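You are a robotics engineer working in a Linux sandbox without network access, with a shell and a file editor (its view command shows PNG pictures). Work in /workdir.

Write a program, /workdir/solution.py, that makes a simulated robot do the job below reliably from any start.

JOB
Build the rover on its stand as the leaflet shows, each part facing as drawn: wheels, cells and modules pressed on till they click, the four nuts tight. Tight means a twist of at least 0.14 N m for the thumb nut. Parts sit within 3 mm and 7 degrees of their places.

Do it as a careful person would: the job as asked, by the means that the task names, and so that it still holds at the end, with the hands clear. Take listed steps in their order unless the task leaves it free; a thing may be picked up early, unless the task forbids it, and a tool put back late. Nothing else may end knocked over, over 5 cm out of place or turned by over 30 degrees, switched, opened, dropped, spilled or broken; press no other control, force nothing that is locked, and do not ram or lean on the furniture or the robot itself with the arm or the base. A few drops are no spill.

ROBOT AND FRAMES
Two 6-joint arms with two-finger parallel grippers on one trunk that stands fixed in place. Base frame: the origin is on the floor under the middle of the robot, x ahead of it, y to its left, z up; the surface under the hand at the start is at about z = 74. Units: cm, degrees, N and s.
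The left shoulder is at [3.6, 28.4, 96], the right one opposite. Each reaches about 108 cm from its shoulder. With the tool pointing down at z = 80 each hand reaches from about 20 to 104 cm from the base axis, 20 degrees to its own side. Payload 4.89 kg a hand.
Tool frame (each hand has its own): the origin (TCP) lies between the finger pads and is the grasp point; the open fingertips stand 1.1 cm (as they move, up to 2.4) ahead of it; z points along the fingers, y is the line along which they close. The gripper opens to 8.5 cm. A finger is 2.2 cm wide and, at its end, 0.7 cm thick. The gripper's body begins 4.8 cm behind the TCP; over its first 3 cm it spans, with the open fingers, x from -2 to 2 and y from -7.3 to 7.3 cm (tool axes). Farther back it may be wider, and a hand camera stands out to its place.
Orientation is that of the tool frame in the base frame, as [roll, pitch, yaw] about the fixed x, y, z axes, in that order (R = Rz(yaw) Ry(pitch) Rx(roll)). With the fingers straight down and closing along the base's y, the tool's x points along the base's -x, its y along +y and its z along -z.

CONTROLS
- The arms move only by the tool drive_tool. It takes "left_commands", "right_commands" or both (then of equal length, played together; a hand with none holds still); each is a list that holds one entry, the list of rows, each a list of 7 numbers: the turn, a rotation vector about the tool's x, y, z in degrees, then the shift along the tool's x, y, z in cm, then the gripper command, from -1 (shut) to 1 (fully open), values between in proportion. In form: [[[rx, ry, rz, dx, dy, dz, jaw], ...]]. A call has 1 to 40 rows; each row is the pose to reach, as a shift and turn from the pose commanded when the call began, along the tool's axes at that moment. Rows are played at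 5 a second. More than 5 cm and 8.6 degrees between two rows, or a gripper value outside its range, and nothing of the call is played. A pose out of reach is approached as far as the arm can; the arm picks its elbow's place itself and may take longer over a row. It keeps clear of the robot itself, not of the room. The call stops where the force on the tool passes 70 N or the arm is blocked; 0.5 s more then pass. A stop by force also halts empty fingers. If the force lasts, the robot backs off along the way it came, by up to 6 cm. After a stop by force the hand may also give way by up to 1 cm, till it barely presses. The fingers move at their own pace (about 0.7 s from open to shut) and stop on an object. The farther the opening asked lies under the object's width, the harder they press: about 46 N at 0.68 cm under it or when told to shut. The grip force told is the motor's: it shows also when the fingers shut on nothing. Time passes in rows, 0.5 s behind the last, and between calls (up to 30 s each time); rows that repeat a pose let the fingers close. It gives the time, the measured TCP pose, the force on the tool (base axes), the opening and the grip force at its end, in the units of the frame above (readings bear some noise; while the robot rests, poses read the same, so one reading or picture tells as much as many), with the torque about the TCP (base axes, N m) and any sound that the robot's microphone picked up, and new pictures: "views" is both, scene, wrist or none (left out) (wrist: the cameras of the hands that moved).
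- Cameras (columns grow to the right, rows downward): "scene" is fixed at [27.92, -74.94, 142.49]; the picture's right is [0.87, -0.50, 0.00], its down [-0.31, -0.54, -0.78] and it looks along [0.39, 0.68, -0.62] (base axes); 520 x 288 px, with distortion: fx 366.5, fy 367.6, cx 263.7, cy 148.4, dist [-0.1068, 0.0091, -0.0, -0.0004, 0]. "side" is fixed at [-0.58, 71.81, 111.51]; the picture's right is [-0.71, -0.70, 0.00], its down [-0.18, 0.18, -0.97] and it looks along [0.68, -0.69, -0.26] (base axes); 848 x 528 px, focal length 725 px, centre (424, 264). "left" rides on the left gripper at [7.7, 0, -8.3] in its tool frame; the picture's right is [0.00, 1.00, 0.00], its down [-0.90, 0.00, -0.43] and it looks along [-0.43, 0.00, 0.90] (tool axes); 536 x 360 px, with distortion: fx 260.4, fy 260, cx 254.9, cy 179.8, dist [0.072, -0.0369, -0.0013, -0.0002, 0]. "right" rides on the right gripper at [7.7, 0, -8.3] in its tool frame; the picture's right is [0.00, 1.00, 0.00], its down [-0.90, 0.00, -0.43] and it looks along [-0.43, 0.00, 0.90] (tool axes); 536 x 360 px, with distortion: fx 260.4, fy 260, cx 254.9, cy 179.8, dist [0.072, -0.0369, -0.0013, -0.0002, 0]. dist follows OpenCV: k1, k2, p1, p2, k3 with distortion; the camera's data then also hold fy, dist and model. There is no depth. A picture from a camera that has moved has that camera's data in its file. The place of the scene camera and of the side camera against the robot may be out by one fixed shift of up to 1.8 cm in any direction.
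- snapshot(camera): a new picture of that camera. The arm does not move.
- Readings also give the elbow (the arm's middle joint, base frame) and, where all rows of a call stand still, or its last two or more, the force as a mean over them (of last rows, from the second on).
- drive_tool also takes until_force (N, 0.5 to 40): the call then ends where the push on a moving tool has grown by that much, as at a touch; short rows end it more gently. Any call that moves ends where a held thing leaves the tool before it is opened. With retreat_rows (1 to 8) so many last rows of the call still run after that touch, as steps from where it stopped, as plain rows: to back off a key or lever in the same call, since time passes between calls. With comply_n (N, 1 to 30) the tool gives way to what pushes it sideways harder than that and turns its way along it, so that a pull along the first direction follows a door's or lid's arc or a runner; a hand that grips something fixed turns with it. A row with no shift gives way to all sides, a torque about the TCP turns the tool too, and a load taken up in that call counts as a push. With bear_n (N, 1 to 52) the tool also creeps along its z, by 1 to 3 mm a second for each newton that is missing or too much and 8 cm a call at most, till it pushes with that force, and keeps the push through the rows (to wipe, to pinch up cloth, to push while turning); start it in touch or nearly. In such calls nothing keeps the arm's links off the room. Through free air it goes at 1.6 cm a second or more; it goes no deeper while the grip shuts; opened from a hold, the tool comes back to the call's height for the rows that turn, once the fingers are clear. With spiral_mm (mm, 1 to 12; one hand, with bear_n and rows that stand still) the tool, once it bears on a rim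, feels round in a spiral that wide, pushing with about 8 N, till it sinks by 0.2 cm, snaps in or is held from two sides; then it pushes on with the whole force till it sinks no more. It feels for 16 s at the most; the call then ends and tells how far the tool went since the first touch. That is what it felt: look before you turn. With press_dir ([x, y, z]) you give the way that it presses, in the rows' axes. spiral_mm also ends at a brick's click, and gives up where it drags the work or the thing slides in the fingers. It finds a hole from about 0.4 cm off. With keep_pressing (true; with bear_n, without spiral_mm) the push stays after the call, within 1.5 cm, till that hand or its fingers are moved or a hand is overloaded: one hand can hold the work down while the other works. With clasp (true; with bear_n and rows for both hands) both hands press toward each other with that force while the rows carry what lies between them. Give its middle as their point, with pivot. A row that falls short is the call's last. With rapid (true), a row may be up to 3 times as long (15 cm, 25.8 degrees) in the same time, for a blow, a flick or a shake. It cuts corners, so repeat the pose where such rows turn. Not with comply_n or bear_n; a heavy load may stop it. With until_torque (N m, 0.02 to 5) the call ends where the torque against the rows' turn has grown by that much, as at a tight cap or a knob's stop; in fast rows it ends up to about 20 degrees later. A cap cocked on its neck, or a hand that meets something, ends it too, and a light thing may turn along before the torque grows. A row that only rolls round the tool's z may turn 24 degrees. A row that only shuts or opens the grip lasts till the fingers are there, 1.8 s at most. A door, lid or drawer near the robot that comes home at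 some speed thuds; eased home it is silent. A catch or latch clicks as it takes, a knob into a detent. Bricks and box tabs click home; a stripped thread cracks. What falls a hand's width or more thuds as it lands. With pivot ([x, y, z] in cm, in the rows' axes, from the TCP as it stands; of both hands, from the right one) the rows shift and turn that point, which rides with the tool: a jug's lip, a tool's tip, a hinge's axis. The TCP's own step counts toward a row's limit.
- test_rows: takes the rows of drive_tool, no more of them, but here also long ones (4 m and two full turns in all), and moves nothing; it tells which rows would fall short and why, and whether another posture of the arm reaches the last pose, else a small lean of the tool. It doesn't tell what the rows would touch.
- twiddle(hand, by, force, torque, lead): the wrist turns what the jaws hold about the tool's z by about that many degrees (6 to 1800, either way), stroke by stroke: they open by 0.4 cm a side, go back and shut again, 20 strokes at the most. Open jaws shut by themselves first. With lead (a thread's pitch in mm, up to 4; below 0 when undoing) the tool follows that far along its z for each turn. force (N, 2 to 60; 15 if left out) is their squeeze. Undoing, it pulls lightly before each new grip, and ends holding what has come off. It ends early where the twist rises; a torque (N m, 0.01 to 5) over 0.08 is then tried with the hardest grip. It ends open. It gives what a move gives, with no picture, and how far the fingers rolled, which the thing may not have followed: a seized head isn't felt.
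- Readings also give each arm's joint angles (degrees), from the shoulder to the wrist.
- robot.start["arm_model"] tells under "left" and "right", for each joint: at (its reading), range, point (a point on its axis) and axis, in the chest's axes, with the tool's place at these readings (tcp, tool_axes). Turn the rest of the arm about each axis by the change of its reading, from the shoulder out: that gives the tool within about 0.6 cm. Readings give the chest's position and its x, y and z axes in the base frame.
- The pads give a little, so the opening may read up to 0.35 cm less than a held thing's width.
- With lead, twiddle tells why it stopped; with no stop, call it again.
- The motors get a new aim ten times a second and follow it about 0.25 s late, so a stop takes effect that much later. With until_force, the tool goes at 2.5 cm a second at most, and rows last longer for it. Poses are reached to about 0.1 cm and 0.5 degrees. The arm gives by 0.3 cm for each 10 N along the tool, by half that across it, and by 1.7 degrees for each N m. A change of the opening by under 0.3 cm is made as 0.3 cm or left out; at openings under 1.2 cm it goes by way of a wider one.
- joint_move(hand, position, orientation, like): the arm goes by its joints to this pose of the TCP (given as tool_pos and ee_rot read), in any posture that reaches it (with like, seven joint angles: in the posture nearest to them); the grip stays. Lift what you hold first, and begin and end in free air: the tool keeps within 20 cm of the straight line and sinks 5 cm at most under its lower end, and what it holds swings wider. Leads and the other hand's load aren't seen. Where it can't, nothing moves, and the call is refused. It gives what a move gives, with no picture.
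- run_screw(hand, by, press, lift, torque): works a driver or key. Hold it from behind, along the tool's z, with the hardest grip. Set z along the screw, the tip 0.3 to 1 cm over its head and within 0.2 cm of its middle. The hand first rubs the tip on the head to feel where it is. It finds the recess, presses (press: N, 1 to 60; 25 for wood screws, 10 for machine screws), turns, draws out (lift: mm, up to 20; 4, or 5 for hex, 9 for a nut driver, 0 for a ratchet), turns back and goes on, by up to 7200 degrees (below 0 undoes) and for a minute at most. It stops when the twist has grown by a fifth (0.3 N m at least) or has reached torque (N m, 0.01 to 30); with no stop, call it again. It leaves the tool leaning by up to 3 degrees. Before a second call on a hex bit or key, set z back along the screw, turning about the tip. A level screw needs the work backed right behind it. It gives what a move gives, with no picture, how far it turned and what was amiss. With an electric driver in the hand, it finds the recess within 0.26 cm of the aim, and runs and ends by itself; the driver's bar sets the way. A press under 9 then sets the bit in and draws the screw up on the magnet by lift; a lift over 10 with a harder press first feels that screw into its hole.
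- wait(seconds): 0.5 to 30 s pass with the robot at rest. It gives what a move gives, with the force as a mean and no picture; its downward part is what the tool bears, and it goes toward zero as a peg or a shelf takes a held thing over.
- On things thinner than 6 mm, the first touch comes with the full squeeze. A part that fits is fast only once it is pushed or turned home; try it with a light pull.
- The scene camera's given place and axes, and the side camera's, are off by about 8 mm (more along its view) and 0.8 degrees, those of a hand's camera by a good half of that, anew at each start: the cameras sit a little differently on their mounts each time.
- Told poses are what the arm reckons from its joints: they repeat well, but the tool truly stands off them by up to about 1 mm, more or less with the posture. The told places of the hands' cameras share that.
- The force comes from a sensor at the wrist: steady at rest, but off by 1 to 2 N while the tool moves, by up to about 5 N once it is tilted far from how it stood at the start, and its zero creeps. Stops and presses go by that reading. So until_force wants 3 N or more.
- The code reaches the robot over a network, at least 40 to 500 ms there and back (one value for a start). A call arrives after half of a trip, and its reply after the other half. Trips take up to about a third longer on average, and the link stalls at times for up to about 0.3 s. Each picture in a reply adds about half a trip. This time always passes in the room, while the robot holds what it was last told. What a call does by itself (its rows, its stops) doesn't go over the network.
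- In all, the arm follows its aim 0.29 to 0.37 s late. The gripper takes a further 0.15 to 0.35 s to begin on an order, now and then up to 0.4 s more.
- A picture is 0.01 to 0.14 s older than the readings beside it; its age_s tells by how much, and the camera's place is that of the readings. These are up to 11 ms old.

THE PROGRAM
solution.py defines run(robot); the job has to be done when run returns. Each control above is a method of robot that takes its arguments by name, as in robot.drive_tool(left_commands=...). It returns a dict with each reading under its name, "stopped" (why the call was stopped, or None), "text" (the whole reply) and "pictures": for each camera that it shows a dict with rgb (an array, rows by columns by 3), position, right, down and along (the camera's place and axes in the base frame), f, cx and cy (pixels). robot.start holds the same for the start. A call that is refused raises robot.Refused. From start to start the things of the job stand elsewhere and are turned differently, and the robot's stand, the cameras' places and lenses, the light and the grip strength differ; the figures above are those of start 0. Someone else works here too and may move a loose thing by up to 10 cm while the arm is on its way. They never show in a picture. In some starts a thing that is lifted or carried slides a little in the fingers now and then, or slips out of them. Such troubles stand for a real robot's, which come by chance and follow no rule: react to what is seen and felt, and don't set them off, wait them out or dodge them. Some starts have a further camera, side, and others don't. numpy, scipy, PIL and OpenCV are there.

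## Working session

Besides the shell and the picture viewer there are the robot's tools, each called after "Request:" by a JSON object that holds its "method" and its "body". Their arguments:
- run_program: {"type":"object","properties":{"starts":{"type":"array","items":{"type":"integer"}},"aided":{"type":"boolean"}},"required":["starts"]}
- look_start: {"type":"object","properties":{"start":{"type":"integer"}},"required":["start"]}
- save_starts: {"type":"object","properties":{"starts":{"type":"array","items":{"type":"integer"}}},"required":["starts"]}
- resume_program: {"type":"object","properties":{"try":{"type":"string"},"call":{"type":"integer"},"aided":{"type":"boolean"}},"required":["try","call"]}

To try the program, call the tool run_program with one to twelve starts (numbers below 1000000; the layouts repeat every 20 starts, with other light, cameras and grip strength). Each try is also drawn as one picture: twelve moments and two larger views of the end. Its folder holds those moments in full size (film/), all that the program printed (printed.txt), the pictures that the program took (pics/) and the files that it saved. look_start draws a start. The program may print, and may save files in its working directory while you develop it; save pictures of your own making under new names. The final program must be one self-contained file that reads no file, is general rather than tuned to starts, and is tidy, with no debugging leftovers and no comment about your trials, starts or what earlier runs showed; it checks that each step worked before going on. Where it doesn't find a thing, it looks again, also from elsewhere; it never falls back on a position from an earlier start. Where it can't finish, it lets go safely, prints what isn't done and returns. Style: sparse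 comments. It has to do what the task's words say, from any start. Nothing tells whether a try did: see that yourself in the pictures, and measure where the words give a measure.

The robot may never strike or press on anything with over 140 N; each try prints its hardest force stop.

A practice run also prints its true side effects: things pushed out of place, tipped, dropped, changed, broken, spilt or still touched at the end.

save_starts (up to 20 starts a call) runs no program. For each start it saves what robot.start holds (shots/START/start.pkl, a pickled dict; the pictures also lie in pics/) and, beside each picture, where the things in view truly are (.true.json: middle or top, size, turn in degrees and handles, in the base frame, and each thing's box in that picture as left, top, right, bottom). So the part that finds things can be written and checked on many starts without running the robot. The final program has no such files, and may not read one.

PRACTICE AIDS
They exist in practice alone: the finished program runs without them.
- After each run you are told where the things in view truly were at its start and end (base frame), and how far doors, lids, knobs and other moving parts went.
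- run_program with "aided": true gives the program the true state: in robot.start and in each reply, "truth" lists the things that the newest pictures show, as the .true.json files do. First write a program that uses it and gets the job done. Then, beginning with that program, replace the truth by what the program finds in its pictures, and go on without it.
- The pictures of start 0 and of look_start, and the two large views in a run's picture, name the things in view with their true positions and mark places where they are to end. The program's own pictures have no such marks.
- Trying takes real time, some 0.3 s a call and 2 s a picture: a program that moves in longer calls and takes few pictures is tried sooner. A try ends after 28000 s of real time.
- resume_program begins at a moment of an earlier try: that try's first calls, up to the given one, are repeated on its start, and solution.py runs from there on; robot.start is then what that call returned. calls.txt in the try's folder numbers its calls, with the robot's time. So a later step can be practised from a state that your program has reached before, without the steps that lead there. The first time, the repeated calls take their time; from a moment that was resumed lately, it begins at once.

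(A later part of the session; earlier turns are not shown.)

```bash
cd /workdir && cat src/a_geometry.py src/d_vision.py src/e_search.py
```

```text
"""Builds the rover on its stand, in the leaflet's order.

Parts are modelled as unions of boxes and cylinders and found by fitting these models to the
hand cameras' pictures. Grasps are planned against the same models. Units: cm, degrees, N.
"""
import contextlib
import copy
import functools
import itertools
import re

import cv2
import numpy as np
from numpy.linalg import inv as inverse
from scipy.sparse.csgraph import dijkstra
from scipy.spatial import ConvexHull, cKDTree
from scipy.spatial.transform import Rotation

X, Y, Z = np.eye(3)
HANDS = ('left', 'right')
TABLE = 74.0


# ---------------------------------------------------------------- geometry

def unit(v):
    return v / np.maximum(np.linalg.norm(v, axis=-1, keepdims=True), 1e-12)


def frame(rotation=np.eye(3), origin=(0, 0, 0)):
    pose = np.eye(4)
    pose[:3, :3], pose[:3, 3] = rotation, origin
    return pose


def shift(*vector):
    return frame(origin=np.hstack(vector))


def spin(axis, degrees):
    return frame(Rotation.from_rotvec(unit(np.asarray(axis, float)) * degrees, degrees=True).as_matrix())


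def apply(pose, points):
    return np.asarray(points, float) @ pose[:3, :3].T + pose[:3, 3]


def moved(pose, origin):
    return frame(pose[:3, :3], origin)


def twisted(pose, twist):
    """The pose turned about its own origin by twist[:3] (radians, base axes) and shifted by twist[3:]."""
    return frame(Rotation.from_rotvec(twist[:3]).as_matrix() @ pose[:3, :3], pose[:3, 3] + twist[3:])


def twist_between(start, end):
    return np.r_[Rotation.from_matrix(end[:3, :3] @ start[:3, :3].T).as_rotvec(), end[:3, 3] - start[:3, 3]]


def gap(a, b):
    """Distance and angle between two poses."""
    twist = twist_between(a, b)
    return np.linalg.norm(twist[3:]), np.degrees(np.linalg.norm(twist[:3]))


def angle(a, b):
    return np.degrees(np.arccos(np.clip(unit(a) @ unit(b), -1, 1)))


def swing(source, target):
    """The least turn that takes one direction into another."""
    axis = np.cross(source, target)
    if np.linalg.norm(axis) < 1e-9:
        axis = np.cross(source, X if abs(unit(source)[0]) < 0.9 else Y)
    return spin(axis, angle(source, target))


def spaced(length, step):
    """Evenly spread values in (-1, 1) for a stretch of that length."""
    count = max(1, int(np.ceil(length / step)))
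    return (np.arange(count) + 0.5) / count * 2 - 1


def box(material, xs, ys, zs):
    low, high = np.sort([xs, ys, zs]).T
    return [(False, (low + high) / 2, np.eye(3), (high - low) / 2, MATERIALS.index(material))]


def rod(material, radius, xs, ys, zs):
    """A cylinder along the one coordinate that is given as a pair."""
    spans = [np.atleast_1d(s) for s in (xs, ys, zs)]
    along = int(np.argmax([len(s) for s in spans]))
    axes = np.roll(np.eye(3), along + 1, axis=0)
    half = np.array([radius, radius, np.ptp(spans[along]) / 2])
    return [(True, np.array([s.mean() for s in spans]), axes, half, MATERIALS.index(material))]


def both(half, middle=0.0):
    return middle - half, middle + half


def plate(material, half_x, half_y, radius, zs):
    prims = box(material, both(half_x), both(half_y - radius), zs) + box(material, both(half_x - radius), both(half_y), zs)
    for x, y in itertools.product(both(half_x - radius), both(half_y - radius)):
        prims += rod(material, radius, x, y, zs)
    return prims


def walls(material, xs, ys, zs, thickness):
    """Four walls round the opening xs by ys."""
    (x0, x1), (y0, y1), t = sorted(xs), sorted(ys), thickness
    return (box(material, (x0 - t, x0), (y0 - t, y1 + t), zs) + box(material, (x1, x1 + t), (y0 - t, y1 + t), zs)
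            + box(material, (x0 - t, x1 + t), (y0 - t, y0), zs) + box(material, (x0 - t, x1 + t), (y1, y1 + t), zs))


class Shape:
    """A union of boxes and cylinders (round ones lie along their own z)."""

    def __init__(self, round_, centre, axes, half, material):
        self.round, self.centre, self.axes, self.half, self.material = round_, centre, axes, half, material

    @classmethod
    def of(cls, prims):
        return cls(*(np.array(column) for column in zip(*prims)))

    @classmethod
    def union(cls, shapes):
        return cls(*(np.concatenate(column) for column in zip(*(s.columns() for s in shapes))))

    def columns(self):
        return self.round, self.centre, self.axes, self.half, self.material

    def __len__(self):
        return len(self.round)

    def __getitem__(self, chosen):
        return Shape(*(column[chosen] for column in self.columns()))

    def at(self, pose):
        return Shape(self.round, apply(pose, self.centre), pose[:3, :3] @ self.axes, self.half, self.material)

    def points(self, index, local):
        """Points given in units of their primitives' half sizes."""
        return self.centre[index] + np.einsum('nij,nj->ni', self.axes[index], local * self.half[index])

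    def distance(self, points):
        """Signed distance of each point from the shape."""
        local = np.abs((points[None] - self.centre[:, None]) @ self.axes)
        out = local - self.half[:, None]
        out[self.round, :, 0] = np.hypot(local[self.round, :, 0], local[self.round, :, 1]) - self.half[self.round, :1]
        out[self.round, :, 1] = -1e3
        beyond = np.maximum(out, 0)
        deepest = np.maximum(np.maximum(out[..., 0], out[..., 1]), out[..., 2])
        return (np.sqrt(np.einsum('mni,mni->mn', beyond, beyond)) + np.minimum(deepest, 0)).min(0)

    def cast(self, eye, rays):
        """For unit rays from the eye: distance to the first hit, its primitive (-1: none) and its normal."""
        count = len(rays)
        depth, index, normal = np.full(count, np.inf), np.full(count, -1), np.zeros((count, 3))
        offset = self.centre - eye
        reach = np.einsum('mi,mi->m', offset, offset) - np.einsum('mi,mi->m', self.half, self.half)
        prim, ray = np.nonzero(offset @ rays.T > np.where(reach > 0, np.sqrt(np.abs(reach)), -np.inf)[:, None])
        origin = np.einsum('mi,mij->mj', -offset, self.axes)[prim]
        way = np.einsum('ni,nij->nj', rays[ray], self.axes[prim])
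        way[np.abs(way) < 1e-9] = 1e-9
        half, is_round = self.half[prim], self.round[prim]
        middle, spread = -origin / way, half / np.abs(way)
        o, w = origin[is_round, :2], way[is_round, :2]
        square = np.einsum('ni,ni->n', w, w)
        centre = -np.einsum('ni,ni->n', o, w) / square
        chord = centre ** 2 - (np.einsum('ni,ni->n', o, o) - half[is_round, 0] ** 2) / square
        middle[is_round, :2] = centre[:, None]
        spread[is_round, :2] = np.where(chord > 0, np.sqrt(np.abs(chord)), -1.0)[:, None]
        enter = middle - spread
        face, near = enter.argmax(1), enter.max(1)
        hits = np.nonzero((near < (middle + spread).min(1)) & (near > 0))[0]
        hits = hits[np.argsort(-near[hits])]
        first = np.full(count, -1)
        first[ray[hits]] = hits
        seen = first >= 0
        hits = first[seen]
        local = -np.eye(3)[face[hits]] * np.sign(way[hits])
        side = is_round[hits] & (face[hits] < 2)
        local[side] = unit((origin[hits] + way[hits] * near[hits, None])[side] * (1, 1, 0))
        depth[seen], index[seen] = near[hits], prim[hits]
        normal[seen] = np.einsum('nij,nj->ni', self.axes[prim[hits]], local)
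        return depth, index, normal

    def creases(self, step):
        """Samples along the box edges and cylinder rims: primitive, local place, local direction."""
        rows = []
        for i, half in enumerate(self.half):
            if self.round[i]:
                a = np.pi * spaced(max(2 * np.pi * half[0], 10 * step), step)
                for z in (-1, 1) if half[2] > 0.02 else (1,):
                    rows.append(np.c_[a * 0 + i, np.cos(a), np.sin(a), a * 0 + z, -np.sin(a), np.cos(a), a * 0])
                continue
            for k in range(3):
                t = spaced(2 * half[k], step)
                for a, b in itertools.product((-1, 1), repeat=2) if half[k] > 0.06 else ():
                    place = np.roll(np.c_[t, t * 0 + a, t * 0 + b], k, axis=1)
                    rows.append(np.c_[t * 0 + i, place, np.tile(np.eye(3)[k], (len(t), 1))])
        return np.vstack(rows)

    def outlines(self, eye, step):
        """Samples along the cylinders' sides as the eye sees them, in the form of creases()."""
        rows = [np.zeros((0, 7))]
        for i in np.nonzero(self.round & (self.half[:, 2] > 0.06))[0]:
            x, y, _ = (eye - self.centre[i]) @ self.axes[i]
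            if np.hypot(x, y) > 1.5 * self.half[i, 0]:
                t = spaced(2 * self.half[i, 2], step)
                for a in both(np.arccos(self.half[i, 0] / np.hypot(x, y)), np.arctan2(y, x)):
                    rows.append(np.c_[t * 0 + i, t * 0 + np.cos(a), t * 0 + np.sin(a), t, t * 0, t * 0, t * 0 + 1])
        return np.vstack(rows)

    def skin(self, step):
        """Points that cover the outer surface, edges included."""
        index, local = [], []
        for i, half in enumerate(self.half):
            x, y, z = (np.linspace(-1, 1, int(np.ceil(2 * h / step)) + 1) for h in half)
            if self.round[i]:
                a = np.pi * spaced(max(2 * np.pi * half[0], 8 * step), step)
                grid = np.array([(np.cos(b), np.sin(b), c) for b in a for c in z]
                                + [(p, q, c) for p in x for q in y for c in (-1, 1) if p * p + q * q < 0.9])
            else:
                grid = np.stack(np.meshgrid(x, y, z), -1).reshape(-1, 3)
                grid = grid[np.abs(grid).max(1) > 0.999]
            index.append(np.full(len(grid), i))
            local.append(grid)
        points = self.points(np.concatenate(index), np.vstack(local))
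        points = points[np.concatenate([self.distance(p) for p in np.array_split(points, len(points) // 2000 + 1)]) > -0.02]
        return points[np.unique(np.round(points / (0.4 * step)), axis=0, return_index=True)[1]]


# ---------------------------------------------------------------- vision

LUMA_WEIGHT = np.eye(3) - 0.5 / 3


def table_colour(image):
    small = cv2.resize(image, None, fx=0.25, fy=0.25, interpolation=cv2.INTER_AREA).reshape(-1, 3)
    red, green = np.log((small[:, 0] + 4) / (small[:, 2] + 4)), np.log((small[:, 1] + 4) ** 2 / (small[:, 0] + 4) / (small[:, 2] + 4))
    likely = (small[:, 1] > 55) & (green > 0.12) & (green < 0.6) & (np.abs(red) < 0.4)
    return np.median(small[likely], axis=0) if likely.sum() > 200 else np.array([150.0, 175.0, 150.0])


class View:
    """One hand picture, undistorted and scaled so that the table is (1, 1, 1)."""

    def __init__(self, picture, mount, tool, opening):
        self.mount, self.tool, self.opening = mount, tool, opening
        right, along = unit(np.asarray(picture['right'], float)), unit(np.asarray(picture['along'], float))
        down = unit(np.cross(along, right))
        self.told = frame(np.c_[np.cross(down, along), down, along], picture['position'])
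        self.f, self.middle = picture['f'], np.array([picture['cx'], picture['cy']])
        lens = np.array([[self.f, 0, picture['cx']], [0, picture.get('fy', self.f), picture['cy']], [0, 0, 1]])
        ideal = lens.copy()
        ideal[1, 1] = self.f
        rgb = np.asarray(picture['rgb'], np.float32)
        self.size = np.array(rgb.shape[1::-1])
        maps = cv2.initUndistortRectifyMap(lens, np.asarray(picture.get('dist', np.zeros(5)), float), None, ideal,
                                           tuple(self.size), cv2.CV_32FC1)
        valid = (maps[0] >= 0) & (maps[0] <= self.size[0] - 1), (maps[1] >= 0) & (maps[1] <= self.size[1] - 1)
        spans = np.nonzero(valid[0].mean(0) > 0.8)[0], np.nonzero(valid[1].mean(1) > 0.8)[0]
        self.low, self.high = np.array([span[[0, -1]] for span in spans]).T
        rgb = np.clip(cv2.remap(rgb, *maps, cv2.INTER_CUBIC, borderMode=cv2.BORDER_REPLICATE), 0, 255)
        self.table = table_colour(rgb)
        self.image = rgb / self.table.astype(np.float32)

    @property
    def pose(self):
        return self.told @ self.mount

    def project(self, points):
        local = apply(inverse(self.pose), points)
        return local[..., :2] / np.maximum(local[..., 2:], 0.5) * self.f + self.middle

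    def rays(self, pixels):
        flat = (np.asarray(pixels, float) - self.middle) / self.f
        return unit(np.c_[flat, np.ones(len(flat))] @ self.pose[:3, :3].T)

    def contains(self, pixels, border=0):
        return np.all((pixels >= self.low + border) & (pixels <= self.high - border), axis=-1)

    def hand(self):
        return finger_shape(self.opening).at(self.tool)


def shaded(material, normal):
    return PALETTE[material] * (0.56 + 0.44 * np.maximum(normal[:, 2:], -0.2))


class Edges:
    """The visible edges of a shape in one view, with the picture's evidence across each."""
    STEP = 0.5

    def __init__(self, view, shape, pose, scenery, reach):
        placed, eye = shape.at(pose), view.pose[:3, 3]
        step = 4.0 * np.linalg.norm(pose[:3, 3] - eye) / view.f
        rows = np.vstack([shape.creases(step), placed.outlines(eye, step)])
        index, local = rows[:, 0].astype(int), rows[:, 1:4]
        points = placed.points(index, local)
        pixels = view.project(points)
        tangent = view.project(points + 0.01 * np.einsum('nij,nj->ni', placed.axes[index], rows[:, 4:])) - pixels
        normal = unit(tangent[:, ::-1] * (1, -1))
        keep = view.contains(pixels, 4) & (np.linalg.norm(tangent, axis=1) > 0.01 / step) & (placed.distance(points) > -0.004)
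        index, local, points, pixels, normal = (a[keep] for a in (index, local, points, pixels, normal))

        world = Shape.union([placed, view.hand(), *scenery])
        probes = np.vstack([pixels + side * normal for side in (-0.3, 0.3, -1.3, 1.3)])
        depth, hit, facing = world.cast(eye, view.rays(probes))
        material = np.where(hit >= 0, world.material[hit], 0)
        facing[hit < 0] = 0.75 * Z
        colour = shaded(material, facing).reshape(4, -1, 3)
        depth, hit, facing, material = depth.reshape(4, -1), hit.reshape(4, -1), facing.reshape(4, -1, 3), material.reshape(4, -1)
        depth = depth - np.linalg.norm(points - eye, axis=1)
        depth[(hit == index) & placed.round[index] & (np.abs(local[:, 2]) < 0.999)] = 0
        own = (hit >= 0) & (hit < len(placed))
        keep = (depth[:2].min(0) > -0.25) & (own[:2] & (np.abs(depth[:2]) < 0.25)).any(0)
        keep &= ~((depth < -0.5) & ~own).any(0)
        keep &= (material[0] != material[1]) | (np.einsum('ni,ni->n', facing[0], facing[1]) < 0.7)
        contrast = (colour[1] + colour[3] - colour[0] - colour[2]) / 2 @ LUMA_WEIGHT
        keep &= np.linalg.norm(contrast, axis=1) > 0.05
        self.view, self.index, self.local, self.normal = view, index[keep], local[keep], normal[keep]
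        self.points, self.pixels = shape.points(self.index, self.local), pixels[keep]
        self.offsets = np.arange(-reach, reach + 0.01, self.STEP)
        self.peaks, self.places = self.evidence(unit(contrast[keep]) @ LUMA_WEIGHT)
< truncated lines 329-337 >
..., (grid + t * tangent).astype(np.float32), None, cv2.INTER_LINEAR,
                                borderMode=cv2.BORDER_REPLICATE) for t in (-1.2, 0, 1.2)) / 3
        profile = np.einsum('nsc,nc->ns', profile, expected)
        slope = (profile[:, 4:] - profile[:, :-4] + profile[:, 3:-1] - profile[:, 1:-3]) / 3
        before, here, after = slope[:, :-2], slope[:, 1:-1], slope[:, 2:]
        peaks = np.where((here > before) & (here >= after) & (here > 0.008), here, 0)
        fine = 0.5 * (before - after) / np.minimum(before - 2 * here + after, -1e-9)
        return peaks, self.offsets + self.STEP * np.clip(fine, -0.5, 0.5)

    def match(self, points, sigma):
        """Residual in pixels, weight, and gradient by each point's place."""
        pose = self.view.pose
        pixels = self.view.project(points)
        miss = self.places - np.einsum('ni,ni->n', pixels - self.pixels, self.normal)[:, None]
        best = np.arange(len(miss)), (np.sqrt(self.peaks) * np.exp(-0.5 * (miss / (1.5 * sigma)) ** 2)).argmax(1)
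        residual, strength = miss[best], self.peaks[best]
        weight = strength ** 2 / (strength ** 2 + 0.035 ** 2) / (1 + (residual / sigma) ** 2) ** 2
        slant = np.einsum('ni,ni->n', self.normal, (pixels - self.view.middle) / self.view.f)
        depth = (points - pose[:3, 3]) @ pose[:3, 2]
        return residual, weight, (np.c_[self.normal, -slant] * (self.view.f / depth)[:, None]) @ pose[:3, :3].T


ROUGH = ((14, 7.0), (9, 4.0), (6, 2.5))
FINE = ((4, 1.5), (2.5, 0.8), (2, 0.5))


def stiffness(degrees, cm, axes=np.eye(3)):
    """The weight of a belief that a pose is right within these spreads along the axes."""
    turn = np.kron(np.eye(2), axes)
    return turn @ np.diag(np.r_[np.radians(np.ones(3) * degrees), np.ones(3) * cm] ** -2.0) @ turn.T


def fit(shape, pose, views, scenery, belief, passes=FINE, calibrate=False, expected=None, sizing=0.0):
    """Moves a shape onto the pictures' edges; returns its pose and the share of its edges that were found.

    belief ties the pose to the expected one. With calibrate, the camera's mount is corrected as well.
    sizing is the share by which the shape's size may be off, so that size doesn't pass for distance.
    """
    expected = pose if expected is None else expected
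    size = 12 + 3 * len(views)
    prior = np.zeros((size, size))
    for k, view in enumerate(views):
        sight = sizing * (pose - view.pose)[:3, 3]
        prior[12 + 3 * k:15 + 3 * k, 12 + 3 * k:15 + 3 * k] = inverse(0.03 ** 2 * np.eye(3) + np.outer(sight, sight))
    prior[:6, :6] = belief
    prior[6:12, 6:12] = stiffness(0.7, (0.5, 0.5, 0.9)) if calibrate else stiffness(1e-4, 1e-5)
    drift, found = np.zeros((len(views), 3)), [np.zeros(1)]
    for reach, sigma in passes:
        edges = [Edges(view, shape, pose, scenery, reach) for view in views]
        for _ in range(3):
            state = np.r_[twist_between(expected, pose), twist_between(np.eye(4), views[0].mount) * calibrate, drift.ravel()]
            normal, pull, found = prior.copy(), -prior @ state, [np.zeros(1)]
            for k, seen in enumerate(edges):
                if not len(seen.points):
                    continue
                points, told = apply(pose, seen.points), seen.view.told[:3, :3]
                residual, weight, gradient = seen.match(points + drift[k], sigma)
                slope = np.zeros((len(points), size))
                slope[:, :6] = np.c_[np.cross(points - pose[:3, 3], gradient), gradient]
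                slope[:, 6:12] = -np.c_[np.cross(points - seen.view.pose[:3, 3], gradient) @ told, gradient @ told]
                slope[:, 12 + 3 * k:15 + 3 * k] = gradient
                normal += slope.T @ (slope * weight[:, None]) / sigma ** 2
                pull += slope.T @ (weight * residual) / sigma ** 2
                found.append(weight)
            step = np.linalg.solve(normal, pull)
            pose, drift = twisted(pose, step[:6]), drift + step[12:].reshape(-1, 3)
            if calibrate:
                views[0].mount[:] = twisted(views[0].mount, step[6:12])
    return pose, float(np.concatenate(found).mean())


# ---------------------------------------------------------------- finding parts

TINT = np.array([[1 / 3, 1 / 3, 1 / 3], [1, -1, 0], [0, -1, 1]])
TINT_LOW, TINT_STEP, TINT_BINS = np.array([-2.0, -1.1, -1.5]), np.array([0.1, 0.02, 0.025]), (28, 120, 104)
SURE = 3.0


def tint(colours):
    """Brightness, redness and blueness on a log scale."""
    return np.log(colours + 0.1) @ TINT.T


def likelihoods():
    """For every colour bin, how much likelier each material is than just anything (log)."""
    grid = (np.indices(TINT_BINS).reshape(3, -1).T + 0.5) * TINT_STEP + TINT_LOW
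    table = np.zeros((len(grid), len(MATERIALS)), np.float32)
    for m, name in enumerate(MATERIALS):
        for cluster in np.array(LOOKS[name][1:]) / 100:
            root = np.zeros((3, 3))
            root[np.tril_indices(3)] = cluster[4:]
            square = (np.linalg.solve(root, (grid - cluster[1:4]).T) ** 2).sum(0)
            table[:, m] += cluster[0] * 0.075 / np.prod(np.diag(root)) * (1 + square / 5) ** -4
    return np.log(table + 0.03)


def colour_bins(view):
    bins = np.clip(((tint(view.image) - TINT_LOW) / TINT_STEP).astype(int), 0, np.array(TINT_BINS) - 1)
    return np.ravel_multi_index(np.moveaxis(bins, -1, 0), TINT_BINS).astype(np.int32)


class Backdrop:
    """What a view should show without the loose parts, and how well that explains each pixel."""

    def __init__(self, view, things, leaflet, rim):
        self.view, self.eye, self.code = view, view.pose[:3, 3], colour_bins(view)
        height, width = self.code.shape
        pixels = np.indices((height // 2, width // 2)).reshape(2, -1).T[:, ::-1] * 2 + 0.5
        self.rays = view.rays(pixels)
        self.depth = (TABLE - self.eye[2]) / np.minimum(self.rays[:, 2], -0.01)
        spots = (self.eye + self.rays * self.depth[:, None])[:, :2]
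        self.label = np.where(np.all((spots > rim[0]) & (spots < rim[1]), axis=1), 0, -1)
        self.paint(leaflet, -1)
        self.paint(view.hand(), -1)
        self.paint(things)
        self.explain()

    def paint(self, shape, label=None):
        depth, hit, _ = shape.cast(self.eye, self.rays)
        front = depth < self.depth
        self.depth[front], self.label[front] = depth[front], shape.material[hit[front]] if label is None else label

    def explain(self):
        height, width = self.code.shape
        label = np.pad(self.label.reshape(height // 2, width // 2).repeat(2, 0).repeat(2, 1), 2, 'edge')
        self.base = np.full(self.code.shape, -np.inf, np.float32)
        for row, column in ((0, 2), (4, 2), (2, 0), (2, 4)):
            near = label[row:row + height, column:column + width]
            self.base = np.maximum(self.base, np.where(near < 0, np.inf, LIKELIHOOD[self.code, near]))

    def gain(self, points, material):
        """How much better the material explains the picture at each point, and whether that point is seen."""
        pixels = self.view.project(points)
        inside = self.view.contains(pixels, 1)
        column, row = np.moveaxis((pixels * inside[..., None] + 0.5).astype(int), -1, 0)
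        base = self.base[row, column]
        depth = self.depth[row // 2 * (self.code.shape[1] // 2) + column // 2]
        seen = inside & (base < np.inf) & (np.linalg.norm(points - self.eye, axis=-1) < depth + 0.6)
        return np.clip(LIKELIHOOD[self.code[row, column], material] - base, -SURE, SURE) * seen, seen

    def seeds(self, kind):
        """Places where unexplained patches of the kind's colours lie, with their areas."""
        marked = (LIKELIHOOD[:, kind.keys].max(1) > LIKELIHOOD_BEST - 1)[self.code] & (LIKELIHOOD_BEST[self.code] > self.base + 2)
        marked = cv2.morphologyEx(marked.astype(np.uint8), cv2.MORPH_OPEN, np.ones((2, 2)))
        _, _, stats, middles = cv2.connectedComponentsWithStats(cv2.morphologyEx(marked, cv2.MORPH_CLOSE, np.ones((3, 3))))
        for area, (column, row) in zip(stats[1:, 4], middles[1:]):
            cell = int(row) // 2 * (self.code.shape[1] // 2) + int(column) // 2
            ray = self.rays[cell]
            depth = self.depth[cell] + kind.key_height / min(ray[2], -0.3)
            if area * (depth / self.view.f) ** 2 > kind.least_patch and depth < 60:
                yield self.eye + depth * ray, area


def sphere(count):
    z, around = spaced(count, 1), 2.39996 * np.arange(count)
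    return np.c_[np.sqrt(1 - z * z) * np.cos(around), np.sqrt(1 - z * z) * np.sin(around), z]


BEARINGS = sphere(160)


@functools.cache
def sprites(kind):
    """For each bearing: sample points on what is seen of the part, their materials, and the area seen."""
    grid = np.stack(np.meshgrid(spaced(36, 1), spaced(36, 1), [0]), -1).reshape(-1, 3) * kind.radius
    rows = []
    for bearing in BEARINGS:
        eye = kind.middle + 300 * bearing
        rays = unit(apply(swing(Z, bearing) @ spin(Z, 27), grid) + kind.middle - eye)
        depth, hit, _ = kind.shape.cast(eye, rays)
        hits = np.nonzero(hit >= 0)[0]
        chosen = hits[np.linspace(0, len(hits) - 1, 110).astype(int)]
        rows.append((eye + rays[chosen] * depth[chosen, None], kind.shape.material[hit[chosen]], len(hits) * (kind.radius / 18) ** 2))
    return [np.array(column) for column in zip(*rows)]


def likeness(kind, poses, backdrops):
    """For each pose: the evidence that the part lies so, and the area of it that the views could see."""
    points, materials, areas = sprites(kind)
    turn, place = poses[:, :3, :3], poses[:, :3, 3]
    evidence, area = np.zeros((2, len(poses)))
    for backdrop in backdrops:
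        bearing = (np.einsum('ni,nij->nj', backdrop.eye - place - turn @ kind.middle, turn) @ BEARINGS.T).argmax(1)
        gain, seen = backdrop.gain(points[bearing] @ turn.transpose(0, 2, 1) + place[:, None], materials[bearing])
        evidence += gain.mean(1) * areas[bearing]
        area += seen.mean(1) * areas[bearing]
    return evidence, area


@functools.cache
def resting(kind):
    """The corners of the part's hull, and the unlike ways in which it can lie on a table."""
    hull = ConvexHull(kind.skin)
    ups, weight = [], kind.middle
    faces = np.unique(np.round(hull.equations, 3), axis=0)
    for face in faces[np.argsort(-faces[:, :3] @ weight - faces[:, 3])]:
        support = kind.skin[kind.skin @ face[:3] + face[3] > -0.03]
        flat = apply(swing(face[:3], Z), support - weight)[:, :2]
        if ConvexHull(flat, qhull_options='QJ').equations[:, 2].max() < 0.12:
            if all(angle(apply(same, face[:3]), -up) > 9 for up in ups for same in kind.same):
                ups.append(-face[:3])
    corners = kind.skin[np.unique((kind.skin @ sphere(300).T).argmax(0))]
    return np.vstack([corners, kind.skin[::len(kind.skin) // 40]]), [swing(up, Z) for up in ups]


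class Ground:
    """Heights of what loose parts may lie on."""
    CELL = 0.25

    def __init__(self, stand, shapes):
        self.corner, self.maps = stand[:2, 3] - 30, []
        cells = np.c_[np.indices((240, 240)).reshape(2, -1).T * self.CELL + self.corner, np.full(240 ** 2, TABLE)]
        eye = stand[:3, 3] + 3000 * Z
        rays = unit(cells - eye)
        for shape in shapes:
            self.maps.append(np.maximum(eye[2] + shape.cast(eye, rays)[0] * rays[:, 2], TABLE).reshape(240, 240))

    def height(self, points, layer):
        cell = np.clip(((points[..., :2] - self.corner) / self.CELL + 0.5).astype(int), 0, 239)
        return self.maps[layer][cell[..., 0], cell[..., 1]]

    def settle(self, kind, poses):
        """Lowers each pose till the part touches: the chassis if its middle is over that, else table or trays."""
        points = resting(kind)[0] @ poses[:, :3, :3].transpose(0, 2, 1) + poses[:, None, :3, 3]
        aboard = self.height(poses[:, :3, :3] @ kind.middle + poses[:, :3, 3], 1) > TABLE + 2
        floor = np.where(aboard[:, None], self.height(points, 1), self.height(points, 0))
        poses[:, 2, 3] += (floor - points[..., 2]).max(1)
        return poses


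def jostled(kind, poses, count, tilt, turn, cm, random):
    """Random neighbours of the poses, turned about the part's middle."""
    poses = poses[random.integers(len(poses), size=count)]
    spread = np.radians([tilt, tilt, turn]) * np.c_[np.tile(random.random((count, 1)) < 0.5, 2), np.ones(count)]
    middle = poses[:, :3, :3] @ kind.middle + poses[:, :3, 3] + random.normal(size=(count, 3)) * cm
    poses[:, :3, :3] = Rotation.from_rotvec(random.normal(size=(count, 3)) * spread).as_matrix() @ poses[:, :3, :3]
    poses[:, :3, 3] = middle - poses[:, :3, :3] @ kind.middle
    return poses


def search(kind, seed, backdrops, ground, known=()):
    """A few unlike poses near the seed in which the part explains the pictures, the best first."""
    random = np.random.default_rng(0)
    step = 0.25 + kind.radius / 7
    offsets = [np.array([x, y, 0]) * step for x in (-1, 0, 1) for y in (-1, 0, 1)]
    turned = [spin(Z, yaw) @ rest for rest in resting(kind)[1]
              for yaw in range(0, 1 if kind.axis is not None and abs(apply(rest, kind.axis)[2]) > 0.99 else 360, 15)]
    poses = np.array(turned).repeat(len(offsets), 0)
    poses[:, :3, 3] = seed + np.tile(offsets, (len(turned), 1)) - poses[:, :3, :3] @ kind.key_middle
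    poses = np.array([*ground.settle(kind, poses), *(pose for pose in known if gap(pose, shift(seed))[0] < 4)])
    evidence = likeness(kind, poses, backdrops)[0]
    results, least = [], max(0, 0.5 * evidence.max())
    while len(results) < 3 and evidence.max() > least:
        best = poses[evidence.argmax()][None]
        evidence[kind.turn_between(best[0], poses) < 35] = 0
        for scale in (1, 0.7, 0.5, 0.3):
            best = np.vstack([best, ground.settle(kind, jostled(kind, best, 80, 10 * scale, 10 * scale, 0.6 * step * scale, random))])
            scores = likeness(kind, best, backdrops)[0]
            best = best[np.argsort(-scores)[:5]]
        results.append((scores.max(), best[0]))
    return [pose for _, pose in sorted(results, key=lambda result: -result[0])]


def proof(kind, pose, backdrops):
    """Like likeness(), for one pose and pixel by pixel."""
    shape, middle, evidence, area = kind.shape.at(pose), apply(pose, kind.middle), 0.0, 1e-6
    for backdrop in backdrops:
        rays = backdrop.rays[backdrop.rays @ (middle - backdrop.eye) > np.sqrt(abs(np.sum((middle - backdrop.eye) ** 2) - kind.radius ** 2))]
        depth, hit, _ = shape.cast(backdrop.eye, rays)
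        depth, rays, hit = depth[hit >= 0], rays[hit >= 0], hit[hit >= 0]
        gain, seen = backdrop.gain(backdrop.eye + rays * depth[:, None], shape.material[hit])
        patch = (2 * depth / backdrop.view.f) ** 2 * (rays @ backdrop.view.pose[:3, 2]) ** 3
        evidence, area = evidence + gain @ patch, area + seen @ patch
    return evidence, area


LIKELIHOOD = likelihoods()
LIKELIHOOD_BEST = LIKELIHOOD.max(1)
```

```bash
cd /workdir && for f in lg.sh st.py rec.py res.py stress.py build.sh sm.py t31.py; do echo "--- $f"; cat dev/$f; done
```

```text
--- lg.sh
#!/bin/bash
# lg.sh RUN [from] [to] [extra exclude regex]: compact log between two call numbers; A=1 shows the drive calls too
cd /workdir/runs; f=$(ls -d $1 2>/dev/null || ls -d $1* | head -1)
X='drive_tool [0-9]+ +(\{.until_force.: [0-9]*\} )?t[^|]*$| look |SAVED'; [ -n "$A" ] && X='^$'
awk -v a=${2:-0} -v b=${3:-99999} '{n=substr($1,2)+0; if ($1 !~ /^\[/ || (n>=a && n<=b)) print}' $f/log.txt | sed 's/; the commanded pose now lies[^|]*got//; s/stopped in row \([0-9]*\) ([a-z]* hand): the force on the tool changed by as much as was asked/FORCESTOP\1/; s/  */ /g; s/\[ /[/g; s/ \]/]/g; s/ [0-9]*s\]/]/' | grep -vE "$X" | grep -vE "${4:-^$}" | cut -c1-${W:-220}
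--- st.py
"""load a checkpoint offline"""
from off import *
import re
class _U(pickle.Unpickler):
    def persistent_load(self, i):
        return None if i == 'robot' else KINDS[i[5:]] if i.startswith('kind:') else ORDER[int(i[5:])] if i.startswith('step:') else globals()[i[6:]]
def state(d,call=None):
    d=glob.glob('/workdir/runs/'+d)[0] if not d.startswith('/') else d
    fs=[f for f in sorted(glob.glob(d+'/state*.pk')) if call is None or int(f[-7:-3])<=call]
    return _U(open(fs[-1],'rb')).load()[0]
def events(d,pat):
    """(call, line, previous view names) for matching log lines"""
    looks=[]
    for l in open(d+'/log.txt'):
        m=re.search(r'look \w+ (v\d+)',l)
        if m: looks.append(m.group(1))
        if re.search(pat,l): yield int(l[1:].split()[0]),l.rstrip(),list(looks)
def V(d,*names): return [loadview(f'{d}/{n}.pkl') for n in names]
def first_state(d):
    d=glob.glob('/workdir/runs/'+d)[0]; return _U(open(sorted(glob.glob(d+'/state*.pk'))[0],'rb')).load()[0]
--- rec.py


# ---- development recorder
import pickle as _pickle, time as _time, copyreg as _copyreg, io as _io, traceback as _tb
np.set_printoptions(precision=3, suppress=True, linewidth=190)
_N = {'views': 0, 'calls': 0, 't0': _time.time()}
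_LOG = open('log.txt', 'w', buffering=1)
def log(*a):
    print('[%d %.0fs]' % (_N['calls'], _time.time() - _N['t0']), *a, file=_LOG)
def show(p): return '%s %s' % (p[:3, 3].round(3), Rotation.from_matrix(p[:3, :3]).as_euler('xyz', degrees=True).round(2))
def dtw(a, b):
    t = twist_between(a, b); return 'd%s r%s' % (t[3:].round(3), np.degrees(t[:3]).round(2))
def _look(self):
    r = self.robot.snapshot(camera=self.name); picture = r['pictures'][self.name]; _N['calls'] += 1
    d = dict(picture); d['reading'] = {k: v for k, v in self.reply.items() if k not in ('pictures', 'arm_model')}; d['hand'] = self.name; d['mount'] = self.mount.copy()
    v = View(picture, self.mount, self.pose, self.opening); v.name = 'v%03d' % _N['views']; _N['views'] += 1
    _pickle.dump(d, open(v.name + '.pkl', 'wb')); log('look', self.name, v.name, np.round(np.array(r.get(self.name + '_tool_pos', [0, 0, 0])) - self.read('tool_pos'), 2), 'age', picture.get('age_s'))
    return v
Hand.look = _look
_call0 = Hand.call
def _call(self, control, **arguments):
    stopped = _call0(self, control, **arguments); r = self.reply; _N['calls'] += 1
    rows = arguments.get(self.name + '_commands'); opts = {k: v for k, v in arguments.items() if not k.endswith('_commands')}
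    extra = [l for l in r['text'].split('\n') if not any(l.startswith(p) for p in ('left_', 'right_', 't:', 'chest', 'left joints', 'right joints'))]
    log('  ', self.name[0], control, len(rows[0]) if rows else '', opts or '', 't%.0f' % r['t'], self.read('tool_pos'), 'F', self.read('force').round(1), 'T', self.read('wrist_torque').round(2), 'w', self.opening, 'g', self.read('grip_force'), ('| ' if extra else '') + ' | '.join(extra)[:400])
    return stopped
Hand.call = _call
class _P(_pickle.Pickler):
    def persistent_id(self, o):
        if isinstance(o, Kind): return 'kind:' + o.name
        if isinstance(o, Step): return 'step:%d' % ORDER.index(o)
        if o is _N.get('robot'): return 'robot'
        if isinstance(o, type) and globals().get(o.__name__) is o and o.__module__ == __name__: return 'class:' + o.__name__
class _U(_pickle.Unpickler):
    def persistent_load(self, i):
        return _N['robot'] if i == 'robot' else KINDS[i[5:]] if i.startswith('kind:') else ORDER[int(i[5:])] if i.startswith('step:') else globals()[i[6:]]
def save(state, tag=''):
    _P(open('state%04d.pk' % _N['calls'], 'wb')).dump((state, _N['calls'], _N['views'])); log('SAVED', _N['calls'], tag)
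def load(path):
    state, _N['calls'], _N['views'] = _U(open(path, 'rb')).load(); return state

def _checkpoint(w, tag):
    keep = [(p, 0, p.views) for p in w.bench.loose + w.bench.built]
    replies = [h.reply for h in w.hands]
    for p, _, _ in keep: p.views = {}
    for h in w.hands: h.reply = {k: v for k, v in h.reply.items() if k != 'pictures'}
    save(w, tag)
    for p, a, b in keep: p.views = b
    for h, r in zip(w.hands, replies): h.reply = r
_advance0 = Builder.advance
def _advance(self, steps):
    if _N.get('done') != len(self.done) or _N.get('setback'):
        _N['done'], _N['setback'] = len(self.done), False
        _checkpoint(self, '==== %d %s' % (len(self.done), steps[0].kind.name))
        if not self.done: log('FOUND', ' '.join(p.kind.name for p in self.bench.loose), 'missing', [k.name for k in KINDS.values() if self.bench.wanted(k)])
    try: _advance0(self, steps)
    except Setback: _N['setback'] = True; raise
Builder.advance = _advance
_run0 = run
def run(robot):
    _N['robot'] = robot
    try: _run0(robot)
    except BaseException: log(_tb.format_exc()); raise
    finally:
        import resource; log('END cpu %.0f rss %.0f' % (_time.process_time(), resource.getrusage(resource.RUSAGE_SELF).ru_maxrss / 1e3))
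--- res.py


def resumed(robot, path):
    _N['robot'] = robot; w = load(path)
    for h in w.hands: h.reply = robot.start
    return w


def run(robot):
    w = resumed(robot, RESUME)
    try:
        for stage in STAGES:
            if w_until is None or len(w.done) < w_until: w.complete(stage)
        print('The rover is built.')
        if w_after: w_after(w)
    except Setback as setback: print('Stopped', setback)
    except BaseException: log(_tb.format_exc()); raise
    finally: w.withdraw(); log('END')
w_until = w_after = None
--- stress.py


# ---- stress harness: deliberate drops, short nut runs
_S = {'n': {}, 'rng': None}
DROP_P, DROP_MAX = {'deck': 0.35, 'sonar': 0.35, 'board': 0.4, 'driver': 0.3, 'radio': 0.3, 'wheel': 0.25, 'motor': 0.22, 'cell': 0.3, 'nut': 0.13, 'spacer': 0.15}, 1
_move0 = Worker.move
def _move(self, hand, end, jaw=None, load=None):
    hold = getattr(self, 'hold', None)
    if _S['rng'] is None: _S['rng'] = np.random.default_rng(int(abs(hand.robot.start['left_tool_pos'][0] * 1000 + np.asarray(hand.robot.start['pictures']['scene']['rgb'], float).sum())) % 100000)
    rng = _S['rng']
    if load is None or not hold or _S['n'].get(hold.kind.name, 0) >= DROP_MAX or rng.random() > DROP_P[hold.kind.name]:
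        return _move0(self, hand, end, jaw, load)
    _S['n'][hold.kind.name] = _S['n'].get(hold.kind.name, 0) + 1
    poses = self.path(hand, end, hand.opening, load); k = int(rng.integers(2, max(3, min(len(poses) - 1, 12)))); rows = []
    for i, pose in enumerate(poses[:k + 3]):
        t = twist_between(np.eye(4), inverse(hand.aim) @ pose)
        rows.append([*np.degrees(t[:3]).tolist(), *t[3:].tolist(), -1.0 if i < k else float(min(1, (hold.width + 2) / WIDE * 2 - 1))])
    hand.call('drive_tool', **{hand.name + '_commands': [rows]}); hand.forget_aim(); hand.jaw = min(WIDE, hold.width + 2); hand.grip(hand.jaw)
    log('FORCED DROP', hold.kind.name, 'row', k, 'of', len(poses), poses[min(k + 1, len(poses) - 1)][:3, 3].round(1))
    raise Setback('forced drop')
Worker.move = _move
def _screw(self, hand, end):
    width = self.hold.width; self.hold = None
    hand.call('twiddle', hand=hand.name, by=200, force=20, torque=TWIST, lead=1.0); hand.forget_aim(); hand.jaw = max(hand.opening, width + 0.8)
Builder.screw = _screw
_confirm0 = Builder.confirm
def _confirm(self, hand, step):
    if step.kind.name != 'nut': return _confirm0(self, hand, step)
    self.bench.built.append(Part(step.kind, shift(0, 0, 0.5) @ step.seat(self.bench).pose)); self.bench.ground = self.bench.survey_ground(); self.done.append(step)
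Builder.confirm = _confirm
def _build(self):
    self.settle_in()
    for stage in STAGES:
        try: self.complete(stage)
        except Setback as s:
            log('STAGE FAILED', s); print('STAGE FAILED', s)
            if stage[0].kind.name in ('deck', 'board', 'motor'): raise
Builder.build = _build
--- build.sh
#!/bin/bash
# usage: build.sh [extra dev files...]
cd /workdir; cat src/[a-z]_*.py "$@" > solution.py; python3 -c "import ast;ast.parse(open('solution.py').read())"
--- sm.py
"""sm.py run:v run:v ... : show views upright from several runs"""
from off import *
import argparse
a=argparse.ArgumentParser(); a.add_argument('v',nargs='+'); a.add_argument('-r',type=float,default=130); a.add_argument('-c',type=float,nargs=2,default=(255,180)); a.add_argument('-s',type=int,default=400); a.add_argument('-n',type=int,default=4); n=a.parse_args()
ims=[]
for x in n.v:
    run,i=x.split(':'); d=glob.glob(f'/workdir/runs/{run}')[0]
    v=loadview(f'{d}/v{int(i):03d}.pkl'); s=n.s/2/n.r; M=np.array([[-s,0,n.s/2+s*n.c[0]],[0,-s,n.s/2+s*n.c[1]]]); im=cv2.warpAffine(bgr(v),M,(n.s,n.s),flags=cv2.INTER_CUBIC); cv2.putText(im,x,(4,14),0,.5,(0,255,255),1); ims.append(im)
mont(ims,'/workdir/pics/m.png',n.n,1)
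--- t31.py
from st import *
ims=[]
def test(run,call,kind,names):
    d=glob.glob('/workdir/runs/'+run)[0]; w=state(d,call); b=w.bench; b.ground=b.survey_ground()
    b.loose=[p for p in b.loose if p.kind.name!=kind]; vs=V(d,*['v%03d'%n for n in names]); t=time.time(); b.update(vs)
    f=[p for p in b.loose if p.kind.name==kind]; print(run,names,[(show(p.pose),np.round(p.rate,2)) for p in f],'%.1fs'%(time.time()-t))
    if f:
        b.level(f[0],vs); print('   level',show(f[0].pose),'low',f[0].skin[:,2].min().round(2),f[0].pose[2,:3].round(2))
        for v in sorted(vs,key=lambda v:np.linalg.norm(v.pose[:3,3]-f[0].middle))[:2]: ims.append(draw(v,[(f[0].shape.at(inverse(f[0].pose)),f[0].pose)],b.scenery(f[0]),380))
    return w,f
if __name__=='__main__':
    print([r[2,:3].round(2) for r in resting(KINDS['board'])[1]]); print([r[2,:3].round(2) for r in resting(KINDS['sonar'])[1]])
    test('022_start20',480,'board',(146,147,148,149)); test('022_start38',480,'board',(145,146)); test('022_start38',480,'board',(167,168))
    test('022_start25',522,'sonar',(195,196,197,198)); test('022_start25',522,'sonar',(199,200));test('022_start36',525,'sonar',(187,188,189,190))
    mont(ims,'/workdir/pics/m.png',4,1)
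```

```bash
cd /workdir && A=1 W=200 dev/lg.sh 024_start51 40 75 'twiddle' ; echo ======; A=1 W=200 dev/lg.sh 024_start52 68 84
```

```text
[40] look left v017 [-65.48 -36.04 -96.29] age 0.118
[41] l drive_tool 9 t64 [65.49 60. 96.39] F [-0.3 0.8 0.4] T [-0.15 -0.04 0.03] w 8.52 g 0.0 
[42] look left v018 [-65.49 -60. -96.39] age 0.137
[42] SAVED 42 ==== 0 motor
[42] FOUND deck wheel wheel motor motor board cell sonar cell driver spacer radio nut nut spacer nut spacer spacer nut missing []
[42] plan motor [43.394 4.003 75.202] [179.29 -0.14 4.31] left 0.85 [43.985 4.075 77.426] [-179.29 0.14 -175.69] -> [59.191 13.403 80.029] [179.98 -0.07 -180.] seat
[43] l drive_tool 17 t93 [43.34 4.1 83.08] F [-0.4 0.1 0.] T [-0.02 -0.06 0.] w 8.52 g 0.0 
[44] look left v019 [-43.34 -4.1 -83.08] age 0.123
[45] l drive_tool 14 t96 [43.5 3.95 83.13] F [-0.3 0. 0.] T [-0.01 -0.04 0.] w 8.52 g 0.1 
[46] look left v020 [-43.5 -3.95 -83.13] age 0.111
[46] inspected motor d[0.006 0.018 0.068] r[-5.25 -1.3 0.56] [43.4 4.021 75.27] [173.95 -1.01 4.92] [2.72 0.35 0.86]
[46] plan motor [43.4 4.021 75.27] [173.95 -1.01 4.92] left 1.13 [43.939 4.302 77.49] [-173.95 1.01 -175.08] -> [59.191 13.403 80.029] [179.98 -0.07 -180.] seat
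[47] l drive_tool 4 t100 [43.9 4.79 81.99] F [0.1 0. 0.6] T [0.01 0.01 0.] w 3.36 g 0.1 
[48] look left v021 [-43.9 -4.79 -81.99] age 0.115
[48] regrasp fit d[0.011 0.023 0.001] r[2.31 -0.31 -0.19]
[49] l drive_tool 10 {'until_force': 5} t103 [43.96 4.24 77.55] F [0.1 0.6 -0.1] T [-0.08 0.02 0.01] w 3.36 g 0.0 
[49] at grasp d[0.021 0.007 0.046] r[-0.12 -0.1 0.22]
[50] l drive_tool 4 t105 [43.96 4.24 77.56] F [-0.1 1.1 0.5] T [-0.12 -0.02 0.01] w 2.04 g 51.3 
[51] look left v022 [-43.96 -4.24 -77.56] age 0.123
[51] hold [0.595 0.003 2.276] [0.15 0.31 179.84] pre d[-0.032 0.001 -0.001] r[-0.13 -0.42 -0.37] free d[-0.138 0.001 0.207] r[-0.01 -0.31 0.1] 0.28
[52] l drive_tool 5 t107 [43.85 4.61 80.51] F [-0.3 -0.4 -0.5] T [0.04 -0.05 0.] w 2.04 g 51.2 
[53] l drive_tool 6 t109 [59.21 13.41 83.09] F [-0.7 0.2 0.5] T [-0.03 -0.11 0.] w 4.0 g 0.1 
[54] l drive_tool 4 t110 [59.2 13.36 83.09] F [-0.8 0. 0.] T [-0.02 -0.12 0.01] w 4.0 g 0.1 
[54] FORCED DROP motor row 3 of 6 [59.2 13.4 84.6]
[55] l drive_tool 8 t112 [59.21 13.36 87.53] F [-0.2 -0.4 -0.7] T [0.06 -0.04 0.] w 4.0 g 0.1 
[56] l drive_tool 14 t116 [58.5 13.57 85.71] F [-0.1 0.5 0.3] T [-0.07 -0.02 0.03] w 8.52 g 0.0 
[57] look left v023 [-58.5 -13.57 -85.71] age 0.114
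[58] l drive_tool 14 t120 [58.68 13.27 85.67] F [-0.5 0.3 -0.2] T [-0.04 -0.06 0.02] w 8.52 g 0.1 
[59] look left v024 [-58.68 -13.27 -85.67] age 0.115
[59] realign d[0.005 0.061 0.002] r[0.01 0.02 0.03] 0.5
[59] CHECK motor d[0.058 -0.062 -0.115] r[-0.2 -0.28 -1.42] [0.14 1.46] 0.13 False
[59] SETBACK it is not in its place
[60] l drive_tool 8 t124 [58.68 13.25 90.24] F [-0.2 0.4 -0.2] T [-0.06 -0.05 0.02] w 8.52 g 0.0 
[60] SAVED 60 ==== 0 motor
[60] FOUND deck motor board cell cell radio wheel wheel sonar spacer spacer spacer spacer driver nut nut nut nut motor missing []
[60] plan motor [44.488 28.926 75.267] [-1.6 0.42 -14.09] left 0.87 [45.101 28.836 77.484] [-178.4 -0.42 165.91] -> [59.194 22.665 80.033] [179.97 -0.09 -179.96] seat
[61] l drive_tool 12 t128 [44.55 29.32 83.18] F [-0.4 0.5 0.4] T [-0.07 -0.05 0.02] w 8.52 g 0.1 
[62] look left v025 [-44.55 -29.32 -83.18] age 0.129
[63] l drive_tool 14 t132 [44.65 28.96 83.17] F [-0.8 0.3 0.4] T [-0.05 -0.12 0.01] w 8.52 g 0.1 
[64] look left v026 [-44.65 -28.96 -83.17] age 0.116
[64] inspected motor d[0.049 0.044 -0.133] r[1.46 -0.84 -0.26] [44.537 28.97 75.134] [0.02 -0.04 -14.34] [2.9 0.4 0.89]
[64] plan motor [44.537 28.97 75.134] [0.02 -0.04 -14.34] left 0.79 [45.117 28.821 77.357] [179.98 0.04 165.66] -> [59.194 22.665 80.033] [179.97 -0.09 -179.96] seat
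[65] l drive_tool 4 t135 [45.13 28.79 81.84] F [-0.4 -0.3 -0.2] T [0.05 -0.05 0.] w 3.44 g 0.1 
[66] look left v027 [-45.13 -28.79 -81.84] age 0.115
[66] regrasp fit d[0.005 -0.011 0.008] r[0. -0.02 0.09]
[67] l drive_tool 10 {'until_force': 5} t138 [45.19 28.82 77.36] F [-0.6 0. 0.3] T [0. -0.09 0.02] w 3.44 g 0.0 
[67] at grasp d[0.069 0.009 -0.005] r[-0.01 0.06 -0.34]
[68] l drive_tool 4 t140 [45.19 28.83 77.36] F [-1. 0.4 0.5] T [-0.03 -0.14 0.03] w 2.0 g 50.8 
[69] look left v028 [-45.19 -28.83 -77.36] age 0.135
[69] hold [0.625 0.001 2.208] [-179.87 0.7 -179.87] pre d[-0.035 0.034 -0.01] r[-0.1 -0.64 -0.03] free d[0.012 0. -0.054] r[0.01 -0.26 0.04] 0.33
[70] l drive_tool 5 t142 [45.16 28.82 80.37] F [0. 0. -0.7] T [0. -0.01 0.] w 2.0 g 50.9 
[71] l drive_tool 7 t144 [59.27 22.64 83.03] F [-0.1 0.4 0.1] T [-0.05 -0.04 0.01] w 2.0 g 50.8 
[72] look left v029 [-59.27 -22.64 -83.03] age 0.125
[72] review d[0.045 0.008 -0.071] r[0.03 1.04 -0.17] aside 0.009 0.4 0.33
[72] realign d[0.031 -0.007 0.001] r[-0.02 0. 0.02] 0.55
[72] left 3.02 F 0.0 d[-0.005 -0.027 3.02] r[0.01 0.11 0.12] False
[73] l drive_tool 4 {'until_force': 7} t146 [59.32 22.65 82.35] F [0. 0.2 -0.3] T [-0.02 0. 0.] w 2.0 g 50.8 
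[74] l drive_tool 7 {'until_force': 15} t148 [59.3 22.65 81.73] F [-0.6 0.1 -0.6] T [-0.02 -0.09 0.02] w 2.0 g 50.6 
[74] left 1.72 F -0.7 d[0.025 -0.017 1.72] r[0.01 0.21 0.12] False
[75] l drive_tool 8 {'until_force': 8} t150 [59.27 22.63 80.44] F [0. 0.1 -0.5] T [-0.02 0. 0.03] w 2.0 g 50.9 
[75] left 0.43 F -0.6 d[-0.005 -0.037 0.43] r[0.01 0.21 0.12] False
======
[68] r drive_tool 4 t164 [44.44 -8.29 81.92] F [-0.1 -0.4 0.7] T [0.06 -0.03 -0.02] w 3.44 g 0.0 
[69] look right v031 [-44.44 8.29 -81.92] age 0.103
[69] regrasp fit d[-0. -0.005 0.] r[-0. -0.02 -0.05]
[70] r drive_tool 11 {'until_force': 5} t168 [44.44 -8.28 77.33] F [0. -0.4 1.] T [0.07 -0.02 0.] w 3.44 g 0.0 
[70] at grasp d[-0.044 -0.02 -0.017] r[0.04 -0.06 -0.05]
[71] r drive_tool 4 t171 [44.45 -8.28 77.35] F [0.2 -0.4 0.9] T [0.08 0.01 0.] w 2.0 g 48.9 
[72] look right v032 [-44.45 8.28 -77.35] age 0.104
[72] hold [0.539 -0.002 2.217] [-0.07 0.64 -179.87] pre d[-0.024 -0.006 -0.008] r[0.05 -0.71 0.18] free d[0.017 0. -0.045] r[-0.01 -0.05 0.] 0.35
[73] r drive_tool 5 t174 [44.43 -8.3 80.34] F [0. -0.3 0.] T [0.06 -0.01 -0.02] w 2.0 g 48.4 
[74] r drive_tool 6 t176 [59.18 -1.56 83.03] F [0.3 -0.4 0.4] T [0.07 0.03 0.] w 3.96 g 0.1 
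[75] r drive_tool 4 t178 [59.2 -1.55 83.02] F [0.3 -0.2 0.2] T [0.05 0.03 0.] w 3.96 g 0.1 
[75] FORCED DROP motor row 3 of 6 [59.2 -1.6 84.4]
[76] r drive_tool 8 t180 [59.19 -1.59 87.48] F [-0.2 -0.4 0.4] T [0.07 -0.06 -0.01] w 3.96 g 0.0 
[77] r drive_tool 14 t185 [58.58 -1.46 85.57] F [0.3 0. 0.9] T [0. 0.02 -0.01] w 8.53 g 0.1 
[78] look right v033 [-58.58 1.46 -85.57] age 0.094
[79] r drive_tool 14 t189 [58.8 -1.74 85.62] F [0.1 -0.1 0.7] T [0.03 0.01 -0.02] w 8.53 g 0.1 
[80] look right v034 [-58.8 1.74 -85.62] age 0.113
[80] realign d[0.025 0.052 0.] r[0.02 -0. -0.19] 0.48
[80] CHECK motor d[0.156 -0.028 -0.356] r[1.12 -0.48 -1.14] [0.39 1.67] 0.1 False
[80] SETBACK it is not in its place
[81] r drive_tool 8 t194 [58.77 -1.75 90.14] F [0.1 -0.8 0.2] T [0.14 0. -0.03] w 8.53 g 0.1 
[81] SAVED 81 ==== 0 motor
[81] FOUND deck motor board cell cell radio wheel wheel sonar spacer spacer spacer spacer driver nut nut nut nut motor missing []
[81] plan motor [41.395 13.334 75.188] [-0.96 0.43 -23.31] left 0.84 [41.976 13.124 77.406] [-179.04 -0.43 156.69] -> [59.283 7.642 79.966] [179.96 0.04 179.84] seat
[82] r drive_tool 17 t199 [42.05 -58.01 108.08] F [-0.3 0. 0.3] T [0.02 -0.05 -0.01] w 8.53 g 0.0 
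[83] l drive_tool 15 t203 [41.5 13.67 83.07] F [0.2 0. 0.3] T [-0.01 0.02 0.01] w 8.53 g 0.1 
[84] look left v035 [-41.5 -13.67 -83.07] age 0.122
```

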